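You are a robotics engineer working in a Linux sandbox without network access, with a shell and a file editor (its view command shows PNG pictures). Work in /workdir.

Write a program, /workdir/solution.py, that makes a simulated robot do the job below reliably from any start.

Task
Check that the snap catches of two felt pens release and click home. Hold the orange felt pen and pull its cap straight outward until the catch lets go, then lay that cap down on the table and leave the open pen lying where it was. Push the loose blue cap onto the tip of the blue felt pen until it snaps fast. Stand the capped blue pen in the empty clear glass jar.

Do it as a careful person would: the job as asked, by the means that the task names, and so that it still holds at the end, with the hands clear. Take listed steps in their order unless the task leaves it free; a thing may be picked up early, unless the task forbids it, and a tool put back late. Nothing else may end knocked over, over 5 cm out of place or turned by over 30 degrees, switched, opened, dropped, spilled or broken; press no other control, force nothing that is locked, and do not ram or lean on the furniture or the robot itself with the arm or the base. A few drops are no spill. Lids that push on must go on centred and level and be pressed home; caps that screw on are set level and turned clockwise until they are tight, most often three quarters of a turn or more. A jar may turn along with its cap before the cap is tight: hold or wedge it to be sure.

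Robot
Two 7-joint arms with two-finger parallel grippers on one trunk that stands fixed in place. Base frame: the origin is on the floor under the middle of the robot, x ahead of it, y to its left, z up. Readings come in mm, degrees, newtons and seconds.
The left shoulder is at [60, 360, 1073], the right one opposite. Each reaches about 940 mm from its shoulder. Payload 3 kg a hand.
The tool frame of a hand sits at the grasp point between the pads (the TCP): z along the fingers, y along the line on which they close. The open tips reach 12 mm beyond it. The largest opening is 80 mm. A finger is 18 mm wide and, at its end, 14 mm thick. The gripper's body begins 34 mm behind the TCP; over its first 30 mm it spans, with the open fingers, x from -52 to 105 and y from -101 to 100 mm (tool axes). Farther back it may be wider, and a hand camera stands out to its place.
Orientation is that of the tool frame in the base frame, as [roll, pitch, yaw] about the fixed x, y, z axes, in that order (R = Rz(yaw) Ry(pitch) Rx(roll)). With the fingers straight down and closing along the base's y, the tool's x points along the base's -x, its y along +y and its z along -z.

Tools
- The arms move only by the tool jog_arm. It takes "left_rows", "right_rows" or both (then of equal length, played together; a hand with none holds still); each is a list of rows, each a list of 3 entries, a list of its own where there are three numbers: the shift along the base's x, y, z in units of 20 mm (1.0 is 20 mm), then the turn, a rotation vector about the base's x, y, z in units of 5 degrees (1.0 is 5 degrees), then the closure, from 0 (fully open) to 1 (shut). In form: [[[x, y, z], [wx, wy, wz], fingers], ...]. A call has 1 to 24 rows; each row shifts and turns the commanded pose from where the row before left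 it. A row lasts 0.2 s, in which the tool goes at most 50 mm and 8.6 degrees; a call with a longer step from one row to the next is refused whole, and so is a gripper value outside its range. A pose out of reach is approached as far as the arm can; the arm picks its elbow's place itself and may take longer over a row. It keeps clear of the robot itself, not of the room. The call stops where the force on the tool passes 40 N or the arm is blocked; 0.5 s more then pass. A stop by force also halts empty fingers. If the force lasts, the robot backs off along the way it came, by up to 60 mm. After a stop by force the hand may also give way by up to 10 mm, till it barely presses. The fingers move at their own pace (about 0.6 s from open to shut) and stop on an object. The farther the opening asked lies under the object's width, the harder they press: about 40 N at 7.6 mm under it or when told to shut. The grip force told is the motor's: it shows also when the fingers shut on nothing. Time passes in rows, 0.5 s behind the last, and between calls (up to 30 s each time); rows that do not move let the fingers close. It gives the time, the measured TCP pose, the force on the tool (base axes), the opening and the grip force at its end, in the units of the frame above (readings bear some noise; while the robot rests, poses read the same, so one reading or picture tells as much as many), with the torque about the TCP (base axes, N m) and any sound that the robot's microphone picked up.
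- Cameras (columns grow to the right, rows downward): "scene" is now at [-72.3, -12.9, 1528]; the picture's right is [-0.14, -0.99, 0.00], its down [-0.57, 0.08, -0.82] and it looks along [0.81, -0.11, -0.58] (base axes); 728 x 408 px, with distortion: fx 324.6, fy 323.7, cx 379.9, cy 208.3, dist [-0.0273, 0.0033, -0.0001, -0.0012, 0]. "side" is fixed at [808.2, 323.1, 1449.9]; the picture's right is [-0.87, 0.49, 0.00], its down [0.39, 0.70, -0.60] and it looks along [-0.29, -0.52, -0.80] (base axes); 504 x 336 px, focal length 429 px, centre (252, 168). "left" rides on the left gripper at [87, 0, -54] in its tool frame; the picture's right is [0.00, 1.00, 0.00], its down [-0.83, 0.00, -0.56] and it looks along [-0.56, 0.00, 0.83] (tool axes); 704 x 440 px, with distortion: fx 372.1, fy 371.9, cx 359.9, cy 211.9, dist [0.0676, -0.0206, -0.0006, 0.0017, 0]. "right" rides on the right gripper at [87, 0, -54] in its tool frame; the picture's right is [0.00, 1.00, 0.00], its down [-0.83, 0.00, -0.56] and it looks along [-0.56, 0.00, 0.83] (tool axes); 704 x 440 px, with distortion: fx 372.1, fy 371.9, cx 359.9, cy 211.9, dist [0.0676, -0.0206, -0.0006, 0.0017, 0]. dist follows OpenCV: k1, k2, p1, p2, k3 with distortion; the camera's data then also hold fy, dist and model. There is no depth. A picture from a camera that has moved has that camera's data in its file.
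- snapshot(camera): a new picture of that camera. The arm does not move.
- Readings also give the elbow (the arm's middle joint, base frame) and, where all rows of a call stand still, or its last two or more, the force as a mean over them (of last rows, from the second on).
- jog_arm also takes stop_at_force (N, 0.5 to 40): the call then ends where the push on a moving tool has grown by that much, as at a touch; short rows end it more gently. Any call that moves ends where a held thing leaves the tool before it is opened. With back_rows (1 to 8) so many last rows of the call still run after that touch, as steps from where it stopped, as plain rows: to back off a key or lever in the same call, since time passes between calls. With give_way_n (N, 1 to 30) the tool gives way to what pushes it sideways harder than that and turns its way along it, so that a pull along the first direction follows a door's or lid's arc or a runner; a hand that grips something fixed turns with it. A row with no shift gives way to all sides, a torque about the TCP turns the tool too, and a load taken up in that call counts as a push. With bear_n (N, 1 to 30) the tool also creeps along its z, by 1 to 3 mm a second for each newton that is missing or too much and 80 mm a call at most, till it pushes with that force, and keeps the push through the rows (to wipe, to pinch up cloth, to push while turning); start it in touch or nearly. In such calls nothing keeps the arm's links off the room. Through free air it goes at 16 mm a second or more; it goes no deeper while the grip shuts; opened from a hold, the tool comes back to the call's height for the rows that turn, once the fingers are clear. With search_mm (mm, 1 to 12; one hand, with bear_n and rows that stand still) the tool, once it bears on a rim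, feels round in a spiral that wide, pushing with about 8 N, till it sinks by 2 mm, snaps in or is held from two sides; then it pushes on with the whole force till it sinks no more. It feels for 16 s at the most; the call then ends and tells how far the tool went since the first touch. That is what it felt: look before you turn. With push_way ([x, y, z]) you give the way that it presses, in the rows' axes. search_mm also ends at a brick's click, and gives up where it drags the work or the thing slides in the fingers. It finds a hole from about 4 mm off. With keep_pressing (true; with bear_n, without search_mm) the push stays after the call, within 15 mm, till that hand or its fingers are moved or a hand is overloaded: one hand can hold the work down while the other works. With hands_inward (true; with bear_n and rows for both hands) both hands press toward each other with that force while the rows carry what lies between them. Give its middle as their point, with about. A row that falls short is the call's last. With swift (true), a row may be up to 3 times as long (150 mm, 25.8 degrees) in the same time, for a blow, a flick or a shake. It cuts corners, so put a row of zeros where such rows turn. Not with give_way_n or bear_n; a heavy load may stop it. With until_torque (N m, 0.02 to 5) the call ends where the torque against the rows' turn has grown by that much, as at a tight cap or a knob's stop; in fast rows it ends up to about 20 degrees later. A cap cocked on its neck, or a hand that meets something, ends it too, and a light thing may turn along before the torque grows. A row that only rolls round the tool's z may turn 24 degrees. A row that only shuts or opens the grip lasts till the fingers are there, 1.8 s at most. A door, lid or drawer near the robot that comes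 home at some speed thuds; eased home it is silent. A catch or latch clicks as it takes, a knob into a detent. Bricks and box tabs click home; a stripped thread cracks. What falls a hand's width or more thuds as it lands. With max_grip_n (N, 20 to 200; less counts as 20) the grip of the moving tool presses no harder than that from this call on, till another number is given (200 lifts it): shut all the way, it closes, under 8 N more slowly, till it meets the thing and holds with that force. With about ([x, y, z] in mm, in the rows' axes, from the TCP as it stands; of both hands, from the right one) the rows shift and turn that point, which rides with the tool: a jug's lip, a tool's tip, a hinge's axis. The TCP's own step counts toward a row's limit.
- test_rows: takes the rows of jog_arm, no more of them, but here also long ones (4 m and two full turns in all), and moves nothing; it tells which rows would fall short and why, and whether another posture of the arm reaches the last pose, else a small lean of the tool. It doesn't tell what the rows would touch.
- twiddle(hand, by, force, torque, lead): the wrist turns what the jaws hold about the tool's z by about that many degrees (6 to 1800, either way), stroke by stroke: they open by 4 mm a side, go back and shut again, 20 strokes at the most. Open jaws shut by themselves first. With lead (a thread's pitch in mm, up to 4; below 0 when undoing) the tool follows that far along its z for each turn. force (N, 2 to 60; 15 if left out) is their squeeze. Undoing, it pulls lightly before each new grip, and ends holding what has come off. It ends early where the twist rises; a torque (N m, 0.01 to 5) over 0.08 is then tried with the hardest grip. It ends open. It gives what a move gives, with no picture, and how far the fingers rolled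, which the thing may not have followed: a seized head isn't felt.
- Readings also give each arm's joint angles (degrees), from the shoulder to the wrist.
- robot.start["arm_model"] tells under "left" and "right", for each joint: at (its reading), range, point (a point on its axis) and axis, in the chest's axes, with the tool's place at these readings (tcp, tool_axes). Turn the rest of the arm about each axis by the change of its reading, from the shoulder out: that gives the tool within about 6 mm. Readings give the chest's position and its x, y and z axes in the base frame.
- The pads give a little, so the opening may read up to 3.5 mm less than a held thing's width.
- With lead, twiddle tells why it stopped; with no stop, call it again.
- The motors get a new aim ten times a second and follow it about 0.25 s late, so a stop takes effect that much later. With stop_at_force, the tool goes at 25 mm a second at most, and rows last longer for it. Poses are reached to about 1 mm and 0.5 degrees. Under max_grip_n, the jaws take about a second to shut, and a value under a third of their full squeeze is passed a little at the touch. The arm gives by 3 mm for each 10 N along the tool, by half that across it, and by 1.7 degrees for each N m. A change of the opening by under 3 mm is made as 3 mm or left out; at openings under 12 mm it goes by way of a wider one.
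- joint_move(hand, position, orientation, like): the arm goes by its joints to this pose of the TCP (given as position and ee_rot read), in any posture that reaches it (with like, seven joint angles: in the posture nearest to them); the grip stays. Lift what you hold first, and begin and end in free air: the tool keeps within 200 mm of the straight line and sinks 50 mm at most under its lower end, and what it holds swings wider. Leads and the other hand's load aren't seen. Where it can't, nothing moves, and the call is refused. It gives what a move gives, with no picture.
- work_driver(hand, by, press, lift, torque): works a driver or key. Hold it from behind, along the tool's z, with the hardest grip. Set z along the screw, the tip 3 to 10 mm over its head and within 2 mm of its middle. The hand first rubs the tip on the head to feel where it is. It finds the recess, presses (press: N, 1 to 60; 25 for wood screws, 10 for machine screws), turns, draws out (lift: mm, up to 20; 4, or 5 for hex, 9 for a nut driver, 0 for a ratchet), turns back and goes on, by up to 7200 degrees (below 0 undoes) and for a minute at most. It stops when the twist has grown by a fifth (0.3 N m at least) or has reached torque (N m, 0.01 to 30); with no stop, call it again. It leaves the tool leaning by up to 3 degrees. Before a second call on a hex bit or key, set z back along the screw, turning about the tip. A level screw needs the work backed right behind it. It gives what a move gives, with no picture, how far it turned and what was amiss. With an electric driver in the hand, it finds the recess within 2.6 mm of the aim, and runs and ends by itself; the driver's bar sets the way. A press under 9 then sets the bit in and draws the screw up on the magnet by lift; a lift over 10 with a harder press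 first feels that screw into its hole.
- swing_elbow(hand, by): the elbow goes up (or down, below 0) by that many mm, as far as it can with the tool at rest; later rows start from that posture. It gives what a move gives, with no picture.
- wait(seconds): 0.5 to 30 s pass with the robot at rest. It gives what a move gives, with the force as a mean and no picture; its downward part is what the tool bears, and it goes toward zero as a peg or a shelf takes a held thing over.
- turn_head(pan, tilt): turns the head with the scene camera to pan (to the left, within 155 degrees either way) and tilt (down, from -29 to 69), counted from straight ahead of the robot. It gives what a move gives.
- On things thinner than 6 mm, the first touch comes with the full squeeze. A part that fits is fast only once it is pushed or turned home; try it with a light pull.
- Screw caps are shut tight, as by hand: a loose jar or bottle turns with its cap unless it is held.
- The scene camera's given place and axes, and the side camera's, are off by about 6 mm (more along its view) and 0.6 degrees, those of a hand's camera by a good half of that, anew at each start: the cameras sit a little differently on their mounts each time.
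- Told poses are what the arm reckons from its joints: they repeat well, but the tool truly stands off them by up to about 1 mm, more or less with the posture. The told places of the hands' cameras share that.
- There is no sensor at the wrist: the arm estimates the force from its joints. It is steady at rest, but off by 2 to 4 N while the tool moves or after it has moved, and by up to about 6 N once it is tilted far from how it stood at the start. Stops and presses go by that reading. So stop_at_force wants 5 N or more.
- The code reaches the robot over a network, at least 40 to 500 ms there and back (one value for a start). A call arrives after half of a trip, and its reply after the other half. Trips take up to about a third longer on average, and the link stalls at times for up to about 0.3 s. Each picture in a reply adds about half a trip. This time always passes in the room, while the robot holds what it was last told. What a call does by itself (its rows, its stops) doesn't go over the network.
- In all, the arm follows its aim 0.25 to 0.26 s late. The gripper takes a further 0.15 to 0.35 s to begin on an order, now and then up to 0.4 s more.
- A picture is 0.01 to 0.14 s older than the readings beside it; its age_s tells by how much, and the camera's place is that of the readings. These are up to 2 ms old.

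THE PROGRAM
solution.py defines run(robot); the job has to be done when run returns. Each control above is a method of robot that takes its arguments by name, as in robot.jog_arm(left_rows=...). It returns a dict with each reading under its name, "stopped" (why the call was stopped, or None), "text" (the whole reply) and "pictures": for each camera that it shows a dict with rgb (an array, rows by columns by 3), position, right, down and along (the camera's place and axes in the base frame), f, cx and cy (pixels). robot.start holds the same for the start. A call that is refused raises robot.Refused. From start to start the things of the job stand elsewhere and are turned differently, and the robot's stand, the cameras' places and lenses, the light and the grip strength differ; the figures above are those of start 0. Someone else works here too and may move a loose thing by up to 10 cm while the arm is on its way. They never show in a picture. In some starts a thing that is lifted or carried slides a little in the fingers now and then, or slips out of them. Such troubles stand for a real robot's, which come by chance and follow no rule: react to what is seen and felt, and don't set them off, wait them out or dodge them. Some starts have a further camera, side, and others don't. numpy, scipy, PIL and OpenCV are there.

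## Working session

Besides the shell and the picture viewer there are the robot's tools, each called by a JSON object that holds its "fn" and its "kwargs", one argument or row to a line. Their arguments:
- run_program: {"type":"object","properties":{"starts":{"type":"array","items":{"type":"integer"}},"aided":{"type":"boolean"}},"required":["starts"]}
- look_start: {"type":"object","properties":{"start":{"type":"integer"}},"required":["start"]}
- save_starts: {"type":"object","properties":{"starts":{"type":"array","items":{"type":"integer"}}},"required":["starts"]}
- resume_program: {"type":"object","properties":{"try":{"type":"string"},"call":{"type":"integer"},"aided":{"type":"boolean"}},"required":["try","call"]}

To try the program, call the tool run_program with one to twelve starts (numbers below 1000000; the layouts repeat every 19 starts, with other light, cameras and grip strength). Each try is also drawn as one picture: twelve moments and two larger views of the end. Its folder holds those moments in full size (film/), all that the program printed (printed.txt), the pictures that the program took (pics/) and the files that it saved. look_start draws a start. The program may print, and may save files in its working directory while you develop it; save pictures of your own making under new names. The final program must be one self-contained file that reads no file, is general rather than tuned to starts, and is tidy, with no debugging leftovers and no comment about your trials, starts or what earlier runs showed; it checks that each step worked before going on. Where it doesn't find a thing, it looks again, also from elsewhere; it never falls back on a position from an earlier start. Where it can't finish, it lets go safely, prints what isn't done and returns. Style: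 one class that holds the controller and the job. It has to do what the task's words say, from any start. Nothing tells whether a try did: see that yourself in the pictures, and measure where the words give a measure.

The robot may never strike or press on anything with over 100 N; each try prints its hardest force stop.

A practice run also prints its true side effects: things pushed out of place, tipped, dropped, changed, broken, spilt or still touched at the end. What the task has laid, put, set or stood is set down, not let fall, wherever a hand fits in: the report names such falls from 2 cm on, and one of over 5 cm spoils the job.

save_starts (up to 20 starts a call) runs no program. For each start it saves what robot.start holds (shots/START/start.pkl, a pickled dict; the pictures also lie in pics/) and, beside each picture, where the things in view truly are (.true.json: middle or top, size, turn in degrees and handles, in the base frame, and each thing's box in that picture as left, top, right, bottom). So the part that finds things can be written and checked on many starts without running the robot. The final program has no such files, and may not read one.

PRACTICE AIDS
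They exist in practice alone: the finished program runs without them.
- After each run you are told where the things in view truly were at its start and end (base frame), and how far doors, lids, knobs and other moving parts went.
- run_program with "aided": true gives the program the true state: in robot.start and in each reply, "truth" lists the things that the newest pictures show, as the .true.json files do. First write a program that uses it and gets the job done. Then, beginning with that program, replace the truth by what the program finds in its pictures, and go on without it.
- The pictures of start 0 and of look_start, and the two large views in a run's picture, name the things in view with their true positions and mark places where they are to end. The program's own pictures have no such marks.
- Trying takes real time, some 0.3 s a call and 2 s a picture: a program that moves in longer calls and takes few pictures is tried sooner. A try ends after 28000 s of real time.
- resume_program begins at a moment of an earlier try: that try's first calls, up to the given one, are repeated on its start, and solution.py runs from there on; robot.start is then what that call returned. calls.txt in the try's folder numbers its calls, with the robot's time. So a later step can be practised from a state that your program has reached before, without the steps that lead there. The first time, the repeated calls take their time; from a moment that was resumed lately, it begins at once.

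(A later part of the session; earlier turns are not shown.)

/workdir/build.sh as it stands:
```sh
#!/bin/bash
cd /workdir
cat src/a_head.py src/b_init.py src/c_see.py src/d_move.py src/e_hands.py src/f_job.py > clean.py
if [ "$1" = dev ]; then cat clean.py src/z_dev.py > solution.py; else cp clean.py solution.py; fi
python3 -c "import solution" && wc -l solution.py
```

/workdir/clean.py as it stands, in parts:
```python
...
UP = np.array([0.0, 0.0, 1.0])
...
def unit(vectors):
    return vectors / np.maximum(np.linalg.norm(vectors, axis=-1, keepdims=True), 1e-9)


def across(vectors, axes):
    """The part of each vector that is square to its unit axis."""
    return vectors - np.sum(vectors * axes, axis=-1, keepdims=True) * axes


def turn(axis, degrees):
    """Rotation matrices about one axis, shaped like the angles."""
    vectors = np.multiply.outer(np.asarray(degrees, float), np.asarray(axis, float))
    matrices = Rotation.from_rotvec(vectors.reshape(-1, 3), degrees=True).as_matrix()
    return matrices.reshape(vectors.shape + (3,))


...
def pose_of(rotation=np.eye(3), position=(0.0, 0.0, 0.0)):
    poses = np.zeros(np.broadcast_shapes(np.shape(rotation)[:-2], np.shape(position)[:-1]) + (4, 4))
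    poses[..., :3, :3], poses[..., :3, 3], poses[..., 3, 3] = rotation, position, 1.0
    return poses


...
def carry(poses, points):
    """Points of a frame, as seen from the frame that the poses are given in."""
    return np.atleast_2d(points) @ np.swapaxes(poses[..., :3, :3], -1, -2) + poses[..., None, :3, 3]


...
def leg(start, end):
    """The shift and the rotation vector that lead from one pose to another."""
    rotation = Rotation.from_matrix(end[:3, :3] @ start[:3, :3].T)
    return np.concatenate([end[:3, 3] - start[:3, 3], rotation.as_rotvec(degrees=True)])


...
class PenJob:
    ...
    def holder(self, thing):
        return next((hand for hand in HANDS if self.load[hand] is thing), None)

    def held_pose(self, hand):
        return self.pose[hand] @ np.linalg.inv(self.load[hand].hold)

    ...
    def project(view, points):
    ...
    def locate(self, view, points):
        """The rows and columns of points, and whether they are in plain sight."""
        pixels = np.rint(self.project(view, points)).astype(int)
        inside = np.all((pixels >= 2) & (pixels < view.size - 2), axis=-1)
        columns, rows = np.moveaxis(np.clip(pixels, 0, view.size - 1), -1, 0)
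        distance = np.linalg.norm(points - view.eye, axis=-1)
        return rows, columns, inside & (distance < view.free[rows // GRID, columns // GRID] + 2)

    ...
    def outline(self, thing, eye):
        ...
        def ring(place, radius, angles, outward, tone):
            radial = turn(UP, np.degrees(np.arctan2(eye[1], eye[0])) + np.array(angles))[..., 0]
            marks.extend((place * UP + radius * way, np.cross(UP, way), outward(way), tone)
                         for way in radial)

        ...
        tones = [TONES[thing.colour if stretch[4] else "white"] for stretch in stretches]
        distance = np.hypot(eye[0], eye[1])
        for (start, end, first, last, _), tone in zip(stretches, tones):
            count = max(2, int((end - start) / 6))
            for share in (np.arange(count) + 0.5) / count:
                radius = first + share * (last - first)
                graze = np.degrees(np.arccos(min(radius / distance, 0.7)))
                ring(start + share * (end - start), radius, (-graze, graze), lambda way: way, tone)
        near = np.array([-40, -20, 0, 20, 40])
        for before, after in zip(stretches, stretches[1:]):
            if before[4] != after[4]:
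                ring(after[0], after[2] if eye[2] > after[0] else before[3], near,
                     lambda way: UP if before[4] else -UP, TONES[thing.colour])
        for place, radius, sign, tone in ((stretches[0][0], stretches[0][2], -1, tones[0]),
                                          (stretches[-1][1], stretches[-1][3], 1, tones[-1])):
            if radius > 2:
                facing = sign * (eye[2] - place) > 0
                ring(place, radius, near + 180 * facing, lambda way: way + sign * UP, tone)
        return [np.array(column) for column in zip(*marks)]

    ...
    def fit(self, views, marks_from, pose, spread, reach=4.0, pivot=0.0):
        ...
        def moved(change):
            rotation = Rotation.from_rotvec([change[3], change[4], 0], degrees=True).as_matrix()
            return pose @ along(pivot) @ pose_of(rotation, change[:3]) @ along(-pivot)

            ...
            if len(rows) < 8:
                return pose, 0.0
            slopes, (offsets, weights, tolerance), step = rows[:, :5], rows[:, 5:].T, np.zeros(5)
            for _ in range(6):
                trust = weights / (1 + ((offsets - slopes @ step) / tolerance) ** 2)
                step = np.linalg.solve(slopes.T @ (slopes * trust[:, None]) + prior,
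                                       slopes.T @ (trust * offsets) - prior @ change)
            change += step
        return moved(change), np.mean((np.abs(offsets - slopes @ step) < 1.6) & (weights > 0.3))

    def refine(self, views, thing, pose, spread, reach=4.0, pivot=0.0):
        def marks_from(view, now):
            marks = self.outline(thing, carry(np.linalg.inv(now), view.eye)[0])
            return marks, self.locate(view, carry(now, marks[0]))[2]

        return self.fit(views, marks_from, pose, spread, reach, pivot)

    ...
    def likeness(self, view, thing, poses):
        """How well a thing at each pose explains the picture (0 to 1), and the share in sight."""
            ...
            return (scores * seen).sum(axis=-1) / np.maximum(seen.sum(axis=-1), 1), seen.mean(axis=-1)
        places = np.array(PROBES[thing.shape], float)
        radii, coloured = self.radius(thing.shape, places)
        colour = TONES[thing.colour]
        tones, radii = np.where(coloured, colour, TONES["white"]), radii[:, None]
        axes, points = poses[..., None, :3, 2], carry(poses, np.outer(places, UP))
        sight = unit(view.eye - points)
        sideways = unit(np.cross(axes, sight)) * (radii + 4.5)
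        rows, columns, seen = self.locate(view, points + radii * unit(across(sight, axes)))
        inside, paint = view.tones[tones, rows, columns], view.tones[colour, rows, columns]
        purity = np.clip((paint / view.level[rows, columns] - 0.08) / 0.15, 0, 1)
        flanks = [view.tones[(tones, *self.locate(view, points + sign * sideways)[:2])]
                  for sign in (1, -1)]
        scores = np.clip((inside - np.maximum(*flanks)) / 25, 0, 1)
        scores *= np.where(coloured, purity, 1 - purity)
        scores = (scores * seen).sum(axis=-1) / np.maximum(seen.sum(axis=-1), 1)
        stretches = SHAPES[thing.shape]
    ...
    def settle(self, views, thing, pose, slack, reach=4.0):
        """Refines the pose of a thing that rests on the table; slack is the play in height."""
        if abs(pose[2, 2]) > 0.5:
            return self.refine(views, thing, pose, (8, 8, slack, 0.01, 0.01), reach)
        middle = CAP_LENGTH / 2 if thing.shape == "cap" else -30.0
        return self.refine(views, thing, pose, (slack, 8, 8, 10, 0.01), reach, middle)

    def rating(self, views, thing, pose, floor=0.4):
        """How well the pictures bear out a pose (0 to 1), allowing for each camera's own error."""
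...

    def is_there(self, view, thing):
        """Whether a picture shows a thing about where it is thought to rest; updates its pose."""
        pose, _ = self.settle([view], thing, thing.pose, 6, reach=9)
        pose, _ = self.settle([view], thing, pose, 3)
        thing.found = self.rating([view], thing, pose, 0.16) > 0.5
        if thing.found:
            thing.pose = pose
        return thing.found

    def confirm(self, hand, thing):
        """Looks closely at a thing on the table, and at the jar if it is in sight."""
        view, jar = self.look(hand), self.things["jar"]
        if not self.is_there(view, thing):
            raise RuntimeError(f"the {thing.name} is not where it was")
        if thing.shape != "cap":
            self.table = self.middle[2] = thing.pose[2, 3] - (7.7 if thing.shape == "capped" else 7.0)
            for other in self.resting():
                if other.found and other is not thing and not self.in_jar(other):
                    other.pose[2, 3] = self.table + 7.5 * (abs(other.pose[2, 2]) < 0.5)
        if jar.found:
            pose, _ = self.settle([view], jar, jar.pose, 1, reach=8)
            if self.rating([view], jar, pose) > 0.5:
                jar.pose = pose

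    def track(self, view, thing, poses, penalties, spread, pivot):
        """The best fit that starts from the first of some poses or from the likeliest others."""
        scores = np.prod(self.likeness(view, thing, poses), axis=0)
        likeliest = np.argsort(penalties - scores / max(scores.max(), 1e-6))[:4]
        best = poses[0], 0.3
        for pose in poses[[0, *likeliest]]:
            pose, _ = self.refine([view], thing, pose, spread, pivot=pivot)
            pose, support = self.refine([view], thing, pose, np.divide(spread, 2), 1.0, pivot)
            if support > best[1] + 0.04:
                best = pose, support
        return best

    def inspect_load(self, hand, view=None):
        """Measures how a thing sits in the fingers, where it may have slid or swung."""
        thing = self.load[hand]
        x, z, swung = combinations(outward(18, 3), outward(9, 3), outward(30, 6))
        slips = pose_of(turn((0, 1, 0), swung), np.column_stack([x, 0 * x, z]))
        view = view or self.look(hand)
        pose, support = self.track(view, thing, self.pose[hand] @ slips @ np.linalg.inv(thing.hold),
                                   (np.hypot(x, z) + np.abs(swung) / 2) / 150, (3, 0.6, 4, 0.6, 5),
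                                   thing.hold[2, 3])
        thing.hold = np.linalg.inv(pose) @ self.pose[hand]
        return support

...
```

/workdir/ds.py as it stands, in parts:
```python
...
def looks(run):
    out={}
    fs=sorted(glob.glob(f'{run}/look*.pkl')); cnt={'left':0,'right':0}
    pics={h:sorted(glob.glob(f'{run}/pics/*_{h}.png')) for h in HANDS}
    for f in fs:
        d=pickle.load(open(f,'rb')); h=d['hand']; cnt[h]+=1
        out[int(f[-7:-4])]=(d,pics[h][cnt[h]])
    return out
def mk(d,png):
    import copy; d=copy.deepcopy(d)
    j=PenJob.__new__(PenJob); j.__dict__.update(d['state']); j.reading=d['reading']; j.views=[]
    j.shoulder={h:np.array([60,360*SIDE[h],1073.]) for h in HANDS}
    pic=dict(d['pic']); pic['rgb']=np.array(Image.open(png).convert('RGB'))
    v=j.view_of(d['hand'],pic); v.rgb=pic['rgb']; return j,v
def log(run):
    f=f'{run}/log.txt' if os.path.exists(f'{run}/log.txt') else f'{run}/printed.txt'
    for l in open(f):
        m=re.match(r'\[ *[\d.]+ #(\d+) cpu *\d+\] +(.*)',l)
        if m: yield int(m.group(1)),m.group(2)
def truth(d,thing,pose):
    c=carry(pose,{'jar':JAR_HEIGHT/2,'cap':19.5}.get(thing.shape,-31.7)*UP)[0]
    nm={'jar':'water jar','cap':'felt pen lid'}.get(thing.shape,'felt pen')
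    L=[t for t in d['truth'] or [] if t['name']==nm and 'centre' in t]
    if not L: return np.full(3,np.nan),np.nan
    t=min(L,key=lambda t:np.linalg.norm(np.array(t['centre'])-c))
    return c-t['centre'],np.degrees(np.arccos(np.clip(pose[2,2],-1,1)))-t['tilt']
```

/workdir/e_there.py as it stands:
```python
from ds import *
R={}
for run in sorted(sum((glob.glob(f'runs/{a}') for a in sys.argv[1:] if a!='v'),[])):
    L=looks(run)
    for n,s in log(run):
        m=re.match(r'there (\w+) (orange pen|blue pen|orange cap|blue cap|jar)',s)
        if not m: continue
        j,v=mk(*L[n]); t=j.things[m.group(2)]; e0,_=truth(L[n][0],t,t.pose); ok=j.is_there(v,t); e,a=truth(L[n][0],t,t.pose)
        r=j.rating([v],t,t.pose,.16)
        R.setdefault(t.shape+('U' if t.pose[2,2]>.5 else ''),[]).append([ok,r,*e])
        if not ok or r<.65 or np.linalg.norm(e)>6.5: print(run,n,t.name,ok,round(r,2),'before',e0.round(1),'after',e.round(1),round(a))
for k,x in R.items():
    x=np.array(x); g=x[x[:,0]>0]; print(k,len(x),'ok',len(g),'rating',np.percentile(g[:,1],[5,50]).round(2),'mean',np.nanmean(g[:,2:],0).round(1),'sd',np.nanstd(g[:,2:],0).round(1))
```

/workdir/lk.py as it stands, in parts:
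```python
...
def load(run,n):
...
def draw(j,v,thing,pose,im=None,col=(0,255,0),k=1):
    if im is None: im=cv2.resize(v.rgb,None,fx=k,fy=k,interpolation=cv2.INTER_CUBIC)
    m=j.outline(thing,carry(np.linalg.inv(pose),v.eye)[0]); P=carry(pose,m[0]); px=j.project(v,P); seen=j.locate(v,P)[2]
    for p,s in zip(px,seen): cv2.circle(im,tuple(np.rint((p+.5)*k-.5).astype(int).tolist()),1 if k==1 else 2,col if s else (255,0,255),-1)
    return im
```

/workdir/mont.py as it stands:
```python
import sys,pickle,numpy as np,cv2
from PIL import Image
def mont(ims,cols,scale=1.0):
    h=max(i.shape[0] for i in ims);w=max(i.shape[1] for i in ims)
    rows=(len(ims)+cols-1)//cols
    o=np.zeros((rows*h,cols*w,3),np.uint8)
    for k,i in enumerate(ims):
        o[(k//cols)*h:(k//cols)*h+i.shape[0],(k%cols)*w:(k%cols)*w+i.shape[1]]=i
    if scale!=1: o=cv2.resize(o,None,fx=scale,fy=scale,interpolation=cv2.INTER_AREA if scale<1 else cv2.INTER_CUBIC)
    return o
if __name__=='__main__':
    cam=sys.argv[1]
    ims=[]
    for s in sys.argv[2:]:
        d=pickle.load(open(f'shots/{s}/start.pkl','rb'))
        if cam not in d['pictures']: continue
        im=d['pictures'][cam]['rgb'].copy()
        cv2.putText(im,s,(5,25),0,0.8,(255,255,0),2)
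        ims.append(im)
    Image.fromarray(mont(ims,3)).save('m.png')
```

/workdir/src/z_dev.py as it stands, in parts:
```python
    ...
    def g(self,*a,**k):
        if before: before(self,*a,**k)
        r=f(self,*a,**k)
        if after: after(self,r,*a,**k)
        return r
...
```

```bash
cd /workdir; cat > sub.py <<'E'
def sub(f,a,b):
    f='src/'+{'a':'a_head','b':'b_init','c':'c_see','d':'d_move','e':'e_hands','f':'f_job','z':'z_dev'}[f]+'.py' if len(f)==1 else f
    s=open(f).read(); assert s.count(a)==1,(f,a[:80],s.count(a)); open(f,'w').write(s.replace(a,b))
def between(f,a,b,new):
    """replace from the start of a up to (not including) b"""
    f='src/'+{'a':'a_head','b':'b_init','c':'c_see','d':'d_move','e':'e_hands','f':'f_job','z':'z_dev'}[f]+'.py'
    s=open(f).read(); assert s.count(a)==1,(a,s.count(a)); i=s.index(a); k=s.index(b,i+1) if b else len(s)
    open(f,'w').write(s[:i]+new+s[k:])
E
cat > e_load.py <<'E'
from ds import *
rng=np.random.default_rng(1); R={}; B={}
for run in sorted(sum((glob.glob(f'runs/{a}') for a in sys.argv[1:] if a!='v'),[])):
    L=looks(run); first=True
    for n,s in log(run):
        if s.startswith('seized'): first=True
        m=re.match(r'inspect (\w+) ',s)
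        if not m or not first: continue
        first=False
        j,v=mk(*L[n]); h=m.group(1); t=j.load[h]; h0=t.hold.copy(); sup=j.inspect_load(h,v); A=t.hold.copy()
        e,a=truth(L[n][0],t,j.held_pose(h)); g=leg(np.linalg.inv(h0),np.linalg.inv(A))
        kind=t.shape+(' end' if abs(h0[2,2])>.6 else ' side' if h0[2,3]>0 else ' barrel')+(' +' if np.linalg.inv(h0)[0,2]>0 else ' -')
        R.setdefault(kind,[]).append([sup,a,*g[[0,2,4]]])
        if abs(a)>3 or np.abs(g).max()>4: print(run,n,kind,f'sup {sup:.2f} tilt err {a:.1f}',g.round(1),'err',e.round(1))
        for k in range(4):
            p=pose_of(turn((0,1,0),rng.normal()*7),(rng.normal()*5,0,rng.normal()*4))
            t.hold=A@p; j.inspect_load(h,v); g=leg(np.linalg.inv(A),np.linalg.inv(t.hold)); B.setdefault(kind,[]).append([np.linalg.norm(g[:3]),abs(g[4])])
for k,x in sorted(R.items()):
    x=np.array(x); b=np.array(B[k]); print(k,len(x),'sup',np.percentile(x[:,0],[5,50]).round(2),'rms tilt,x,z,swing',np.sqrt(np.nanmean(x[:,1:]**2,0)).round(1),'| perturbed pos',np.percentile(b[:,0],[50,80,95]).round(1),'ang',np.percentile(b[:,1],[50,80,95]).round(1))
E
python3 e_load.py '009*' '008*'
```

```text
runs/009_start1 22 capped side + sup 0.73 tilt err -26.9 [12.  -0.6  5.8  0.1 28.   0.4] err [-14.8  -1.1 -22.7]
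runs/009_start10 43 cap side + sup 1.00 tilt err 0.3 [-0.3 -0.   2.   0.   5.6  0.1] err [-2.2 -0.1  0.4]
runs/009_start2 96 cap end - sup 1.00 tilt err 4.7 [-1.7 -0.1  0.5  0.  -4.8 -0. ] err [-0.   0.1 -0. ]
runs/009_start7 86 cap end - sup 1.00 tilt err 4.8 [  5.6  -0.1 -10.1   0.1   5.1  -0.1] err [1.2 0.3 1.7]
runs/009_start9 84 cap end - sup 0.94 tilt err 5.9 [-3.7  0.2  0.5 -0.1 -5.7  0. ] err [-1.4  0.4 -4.5]
cap end + 1 sup [1. 1.] rms tilt,x,z,swing [0.4 0.1 0.6 0.2] | perturbed pos [0.8 1.3 1.6] ang [1.1 1.9 2.3]
cap end - 10 sup [0.93 1.  ] rms tilt,x,z,swing [2.9 2.3 3.3 2.9] | perturbed pos [0.9 2.3 3.3] ang [ 2.4  5.2 10. ]
cap side + 11 sup [1. 1.] rms tilt,x,z,swing [0.5 0.7 1.  1.7] | perturbed pos [ 1.3  2.6 13.1] ang [1.2 2.2 9.9]
cap side - 2 sup [1. 1.] rms tilt,x,z,swing [0.5 1.1 0.4 0.9] | perturbed pos [0.8 3.  7.6] ang [1.  3.4 6.1]
capped barrel + 12 sup [0.83 0.91] rms tilt,x,z,swing [0.4 0.8 1.7 0.7] | perturbed pos [0.1 0.2 0.4] ang [0.  0.1 0.2]
capped side + 2 sup [0.72 0.73] rms tilt,x,z,swing [19.   8.5  4.3 19.8] | perturbed pos [ 3.6  6.3 10.6] ang [1.3 2.7 6.4]
open barrel + 13 sup [0.74 0.81] rms tilt,x,z,swing [1.  0.7 1.4 1. ] | perturbed pos [0.2 1.9 3.2] ang [0.1 1.9 7.5]
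open barrel - 5 sup [0.63 0.76] rms tilt,x,z,swing [1.1 0.8 0.6 1.1] | perturbed pos [1.2 4.8 7.1] ang [0.8 4.4 7. ]
```

```bash
cd /workdir; python3 - <<'E'
from sub import *
sub('c','''                ring(place, radius, near + 180 * facing, lambda way: way + sign * UP, tone)''',
'''                ring(place, radius, 1.5 * near + 180 * facing, lambda way: way + sign * UP, tone)''')
sub('c','near = np.array([-40, -20, 0, 20, 40])','near = np.linspace(-40, 40, 7)')
sub('c','''points + radii * unit(across(sight, axes)))''','''points + radii * across(sight, axes))''')
sub('c','''        return moved(change), np.mean((np.abs(offsets - slopes @ step) < 1.6) & (weights > 0.3))''',
'''        met = (np.abs(offsets - slopes @ step) < 1.6) & (weights > 0.3)
        return moved(change), met.sum() / max(len(met), 18)''')
between('e','    def is_there(','    def confirm(','''    def is_there(self, view, thing):
        """Whether a picture shows a thing about where it is thought to rest; updates its pose."""
        slack = 1.5 if thing.shape in ("cap", "jar") else 5.0
        pose, _ = self.settle([view], thing, thing.pose, slack, reach=9)
        pose, _ = self.settle([view], thing, pose, slack / 2)
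        thing.found = self.rating([view], thing, pose, 0.16) > 0.45
        if thing.found:
            thing.pose = pose
        return thing.found

''')
between('e','    def track(','    def inspect_load(','''    def track(self, view, thing, poses, penalties, spread, pivot):
        """The fit that starts from the first of some poses, unless a likely other is clearly better."""
        scores = np.prod(self.likeness(view, thing, poses), axis=0)
        likeliest = np.argsort(penalties - scores / max(scores.max(), 1e-6))[:4]
        best, bar = (poses[0], 0.0), 0.3
        for index in (0, *likeliest):
            pose, _ = self.refine([view], thing, poses[index], spread, 5.0, pivot)
            pose, support = self.refine([view], thing, pose, np.divide(spread, 2), 1.0, pivot)
            if support - penalties[index] > bar:
                best, bar = (pose, support), support - penalties[index] + 0.04
        return best

''')
sub('e','(np.hypot(x, z) + np.abs(swung) / 2) / 150, (3, 0.6, 4, 0.6, 5),','np.hypot(x, z) / 150 + np.abs(swung) / 100, (4, 0.6, 4, 0.6, 4),')
E
./build.sh dev; python3 e_load.py '009*' '008*' & python3 e_there.py '009*' > o1.txt; wait; cat o1.txt
```

```text
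1310 solution.py
runs/009_start10 43 cap side + sup 1.00 tilt err 0.6 [-0.9 -0.   2.3  0.   5.3  0.1] err [-2.8 -0.5  0.1]
runs/009_start7 86 cap end - sup 1.00 tilt err 2.3 [  5.2  -0.2 -10.1   0.1   2.5  -0.1] err [0.7 0.6 1.9]
cap end + 1 sup [0.95 0.95] rms tilt,x,z,swing [0.4 0.1 0.6 0.1] | perturbed pos [0.8 1.2 1.6] ang [1.1 1.7 2.3]
cap end - 10 sup [0.72 0.92] rms tilt,x,z,swing [0.9 2.1 3.3 0.9] | perturbed pos [0.6 2.  2.7] ang [ 2.1  5.3 10.1]
cap side + 11 sup [0.72 0.89] rms tilt,x,z,swing [0.5 0.8 1.1 1.6] | perturbed pos [1.1 2.5 5.7] ang [1.1 2.4 5.4]
cap side - 2 sup [0.95 0.97] rms tilt,x,z,swing [0.5 1.1 0.4 0.9] | perturbed pos [3.2 6.2 7.2] ang [3.6 7.6 8.1]
capped barrel + 12 sup [0.81 0.92] rms tilt,x,z,swing [0.5 0.7 1.7 0.7] | perturbed pos [0.1 0.1 0.6] ang [0.  0.1 0.3]
capped side + 2 sup [0.71 0.78] rms tilt,x,z,swing [0.4 0.8 2.  0.5] | perturbed pos [ 2.7  4.8 13.5] ang [ 2.5  3.5 15.5]
open barrel + 13 sup [0.71 0.8 ] rms tilt,x,z,swing [0.9 0.7 1.4 1. ] | perturbed pos [0.2 0.6 3. ] ang [ 0.1  0.5 11. ]
open barrel - 5 sup [0.64 0.74] rms tilt,x,z,swing [1.3 0.9 0.7 1.3] | perturbed pos [1.2 5.7 7.4] ang [1.2 4.5 7.2]
runs/009_start0 128 jar True 0.56 before [-3.7  1.6  3.5] after [-3.7  1.5  2.7] 0
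runs/009_start1 17 orange pen False 0.41 before [ 0.7  0.8 -0.2] after [ 0.7  0.8 -0.2] 1
runs/009_start10 17 orange pen False 0.37 before [ 1.9 -0.7 -0.4] after [ 1.9 -0.7 -0.4] 1
runs/009_start10 161 orange pen True 0.63 before [ 1.   0.  -0.2] after [0.6 0.1 0.1] 0
runs/009_start3 92 blue pen False 0.37 before [ 0.1 -1.6 -1.6] after [ 0.1 -1.6 -1.6] 0
runs/009_start4 132 blue cap True 0.62 before [ 8.8 -7.5 -6.4] after [ 6.2 -6.7 -6.4] 90
runs/009_start4 135 blue cap False 0.32 before [ 4.8 -4.6 -3.6] after [ 4.8 -4.6 -3.6] 90
runs/009_start4 147 blue cap False 0.37 before [ 9.6 -8.8 -7.9] after [ 9.6 -8.8 -7.9] 90
runs/009_start5 118 jar True 0.6 before [-2.6  0.7  4.7] after [-3.3  0.8  4. ] 0
runs/009_start7 117 jar True 0.51 before [-1.5  2.4  4.7] after [-2.   3.6  4.4] 0
runs/009_start8 17 orange pen False 0.36 before [ 1.   1.3 -1.6] after [ 1.   1.3 -1.6] 1
runs/009_start8 60 orange pen False 0.35 before [-4.6 -3.  -1.7] after [-4.6 -3.  -1.7] 0
runs/009_start8 77 blue cap False 0.0 before [ 217.9 -316.3  -12.6] after [ 217.9 -316.3  -12.6] 90
runs/009_start8 130 jar True 1.0 before [-1.4 -2.   7.1] after [-1.  -2.   6.9] 0
runs/009_start8 132 jar True 1.0 before [-1.  -2.   6.8] after [-1.  -2.3  6.1] 0
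runs/009_start9 138 jar True 0.94 before [-7.1 -5.7  7.8] after [-8.8  2.7  6.3] 0
capped 24 ok 21 rating [0.93 0.99] mean [ 0.9  0.6 -0.4] sd [0.7 1.  0.9]
cap 15 ok 12 rating [0.73 1.  ] mean [ 0.9  0.4 -1. ] sd [2.4 2.2 1.7]
open 48 ok 46 rating [0.81 0.97] mean [ 1.  -0.  -0.4] sd [0.9 0.8 0.7]
capU 25 ok 25 rating [0.7 1. ] mean [ 0.3  0.2 -0.7] sd [1.5 1.7 1.7]
jarU 34 ok 34 rating [0.59 0.98] mean [-1.8  0.6  3.9] sd [2.2 1.5 1.8]
```

```bash
cd /workdir; cat > t5.py <<'E'
from ds import *
from mont import mont
ims=[]
for r,n,nm in (('009_start1',17,'orange pen'),('009_start8',60,'orange pen'),('009_start3',92,'blue pen'),('009_start7',117,'jar')):
    L=looks('runs/'+r); j,v=mk(*L[n]); t=j.things[nm]
    p,s=j.settle([v],t,t.pose,5,reach=9); p,s2=j.settle([v],t,p,2.5)
    play=.012*np.linalg.norm(p[:3,3]-v.eye); own,s3=j.refine([v],t,p,(play,play,play,1,1),play)
    print(s,s2,s3,j.likeness(v,t,p),j.likeness(v,t,own),leg(t.pose,p).round(1)); ims.append(draw(j,v,t,p))
Image.fromarray(mont(ims,2,1)).save('m.png')
E
python3 t5.py
```

```text
0.9620253164556962 0.9620253164556962 0.9620253164556962 (np.float64(0.6832875384196314), np.float64(1.0)) (np.float64(0.4459777521908791), np.float64(1.0)) [ 0.2 -0.3 -0.4 -0.   0.  -0. ]
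0.9027777777777778 0.9027777777777778 0.9166666666666666 (np.float64(0.40264156129625106), np.float64(1.0)) (np.float64(0.40264156129625106), np.float64(1.0)) [ 6.4  3.6 -0.3 -0.   0.   0.4]
0.8333333333333334 0.8333333333333334 0.8333333333333334 (np.float64(0.4444444444444444), np.float64(1.0)) (np.float64(0.4444444444444444), np.float64(1.0)) [ 0.3  0.   0.7 -0.  -0.  -0. ]
0.6 0.6 0.6166666666666667 (np.float64(0.8261573791503907), np.float64(1.0)) (np.float64(0.8245760599772135), np.float64(1.0)) [-0.4  1.1 -0.4 -0.  -0.  -0. ]
```

View /workdir/m.png

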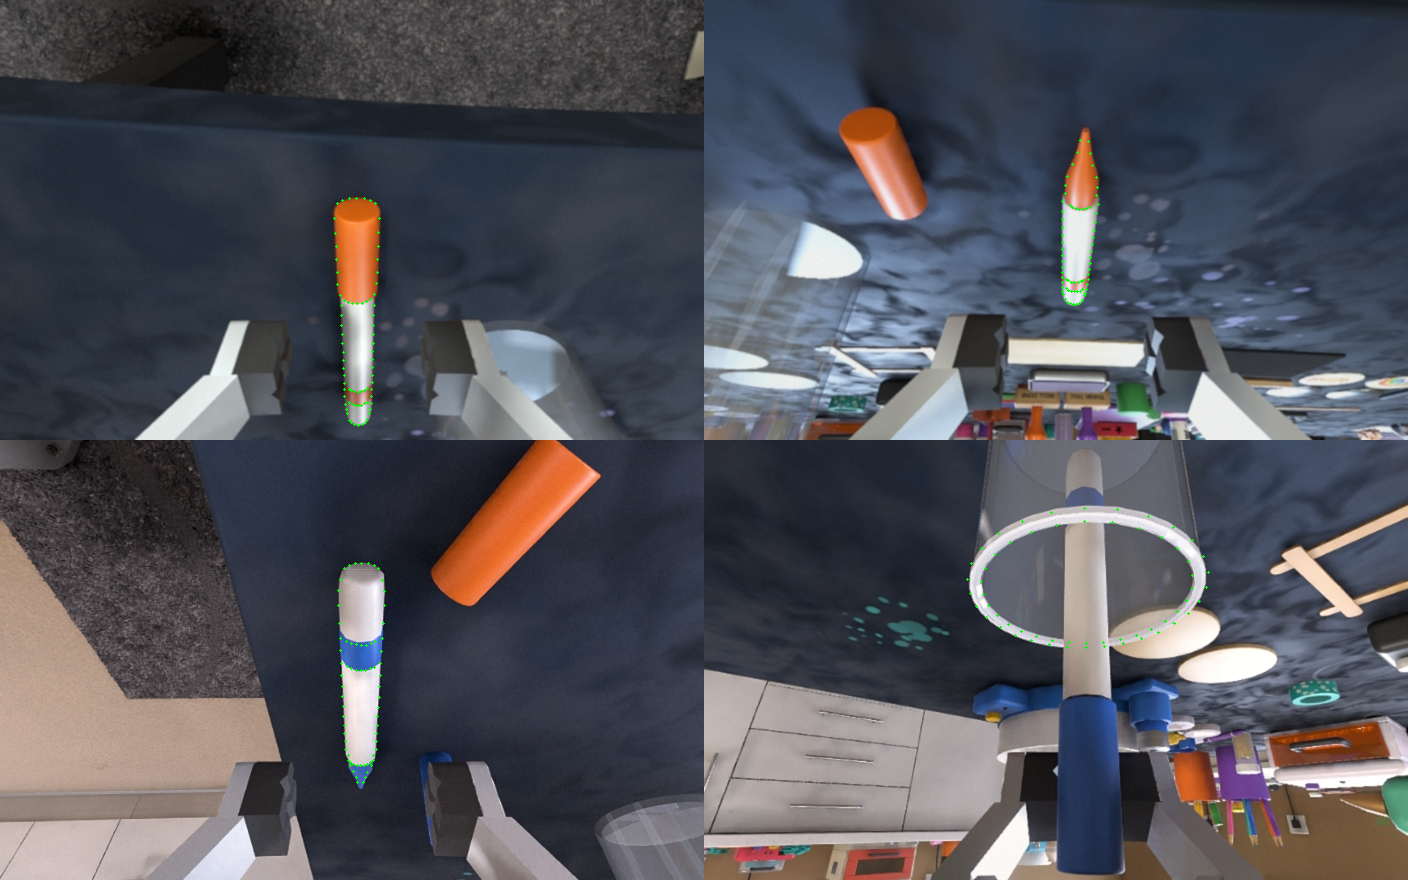

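```bash
cd /workdir; python3 - <<'E'
from sub import *
sub('c','''        rows, columns, seen = self.locate(view, points + radii * across(sight, axes))''','''        toward = across(sight, axes)  # a cap may be seen end-on, where only its middle is safe to probe
        rows, columns, seen = self.locate(view, points + radii * (toward if thing.shape == "cap"
                                                                  else unit(toward)))''')
sub('e','self.rating([view], thing, pose, 0.16) > 0.45','self.rating([view], thing, pose, 0.16) > (0.55 if thing.shape == "cap" else 0.35)')
E
./build.sh dev; cat > t5.py <<'E'
from ds import *
from mont import mont
ims=[]
for run in sorted(glob.glob('runs/009*')):
    L=looks(run); last=None
    # pose of the orange cap as it was laid (mouth direction known)
    for n,s in log(run):
        if s.startswith('there True orange cap'):
            j,v=mk(*L[n]); t=j.things['orange cap']; j.is_there(v,t); pose=t.pose; n0=n
            for m in sorted(L):
                if m<n0: continue
                j,v=mk(*L[m]); t=j.things['orange cap']
                if j.holder(t): continue
                e=carry(np.linalg.inv(pose),v.eye)[0]; d=np.linalg.norm(e)
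                if j.likeness(v,t,pose)[1]==1 and d<260 and e[2]/d<-.25 and len(ims)<24:
                    c=j.project(v,carry(pose,10*UP))[0].astype(int); k=int(35*372/d)
                    im=cv2.getRectSubPix(v.rgb,(2*k,2*k),tuple(c.astype(float))); im=cv2.resize(im,(200,200),interpolation=cv2.INTER_CUBIC)
                    cv2.putText(im,f'{run[-2:]} {m} {d:.0f} {e[2]/d:.2f}',(2,14),0,.45,(255,255,0),1); ims.append(im)
            break
print(len(ims)); Image.fromarray(mont(ims,6,1)).save('m.png')
E
python3 t5.py
```

```text
1312 solution.py
9
```

View /workdir/m.png

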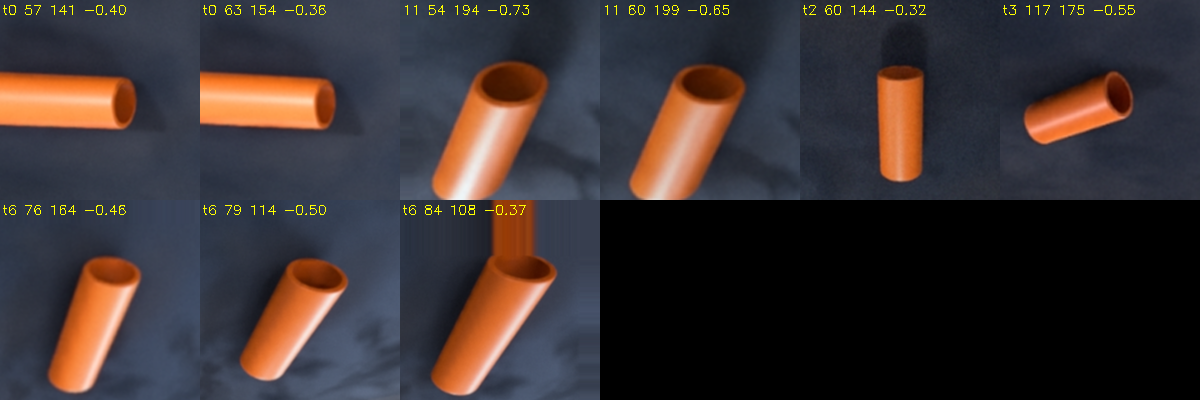

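```bash
cd /workdir; cat > t5.py <<'E'
from ds import *
def hollow(j,v,pose):
    eye=carry(np.linalg.inv(pose),v.eye)[0]; end=0. if eye[2]<20 else 39.
    ring=turn(UP,np.arange(0,360,30))[...,0]; out=[]
    for r in (2,4,6.9):
        px=j.project(v,carry(pose,end*UP+r*ring)); out.append(map_coordinates(v.level-25,px.T[::-1],order=1,mode='nearest'))
    inner=np.concatenate(out[:2]); rim=np.median(out[2])
    return end,abs(eye[2]-end)/np.linalg.norm(eye-end*UP),np.linalg.norm(eye),np.median(inner)/rim,np.mean(np.abs(np.log(inner/rim))),np.std(np.log(inner))
R=[]
for run in sorted(glob.glob('runs/00[89]*')):
    L=looks(run); pose=None
    for n,s in log(run):
        if re.match('(there True|confirm) orange cap',s):
            j,v=mk(*L[n]); t=j.things['orange cap']; j.is_there(v,t); pose=t.pose; break
    if pose is None: continue
    for m in sorted(L):
        if m<n or m>200: continue
        j,v=mk(*L[m]); t=j.things['orange cap']
        if j.holder(t) or j.likeness(v,t,pose)[1]<1 or np.linalg.norm(v.eye-pose[:3,3])>260: continue
        t.pose=pose
        if j.is_there(v,t):
            h=hollow(j,v,t.pose)
            if h[1]>.3: R.append(h)
print(np.array(sorted(R)).round(2))
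E
python3 t5.py
```

```text
[[  0.     0.32 143.84   0.85   0.18   0.06]
 [  0.     0.38 155.53   0.73   0.29   0.08]
 [  0.     0.38 156.57   0.75   0.27   0.07]
 [  0.     0.38 108.49   0.71   0.38   0.24]
 [  0.     0.41 143.45   0.66   0.39   0.05]
 [  0.     0.42 143.1    0.71   0.33   0.06]
 [  0.     0.47 165.17   0.81   0.2    0.09]
 [  0.     0.51 115.26   0.7    0.36   0.16]
 [  0.     0.56 176.37   0.47   0.78   0.16]
 [ 39.     0.43 235.21   0.8    0.22   0.06]
 [ 39.     0.44 235.34   0.79   0.24   0.06]
 [ 39.     0.44 235.3    0.88   0.13   0.04]
 [ 39.     0.46 158.38   1.01   0.02   0.02]
 [ 39.     0.47 151.64   0.9    0.12   0.05]
 [ 39.     0.47 162.63   0.97   0.03   0.03]
 [ 39.     0.48 159.72   0.99   0.02   0.02]
 [ 39.     0.5  159.95   0.96   0.04   0.02]
 [ 39.     0.5  165.59   0.97   0.04   0.04]
 [ 39.     0.52 167.37   0.97   0.03   0.03]
 [ 39.     0.52 163.9    0.95   0.06   0.03]
 [ 39.     0.53 166.51   0.95   0.05   0.03]
 [ 39.     0.54 170.81   0.9    0.11   0.03]
 [ 39.     0.58 138.29   0.97   0.03   0.01]
 [ 39.     0.62 156.73   0.97   0.03   0.02]
 [ 39.     0.72 164.6    1.     0.02   0.03]
 [ 39.     0.87 185.46   1.     0.02   0.03]
 [ 39.     0.88 213.59   0.93   0.08   0.05]
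 [ 39.     0.89 222.76   0.96   0.05   0.04]]
```

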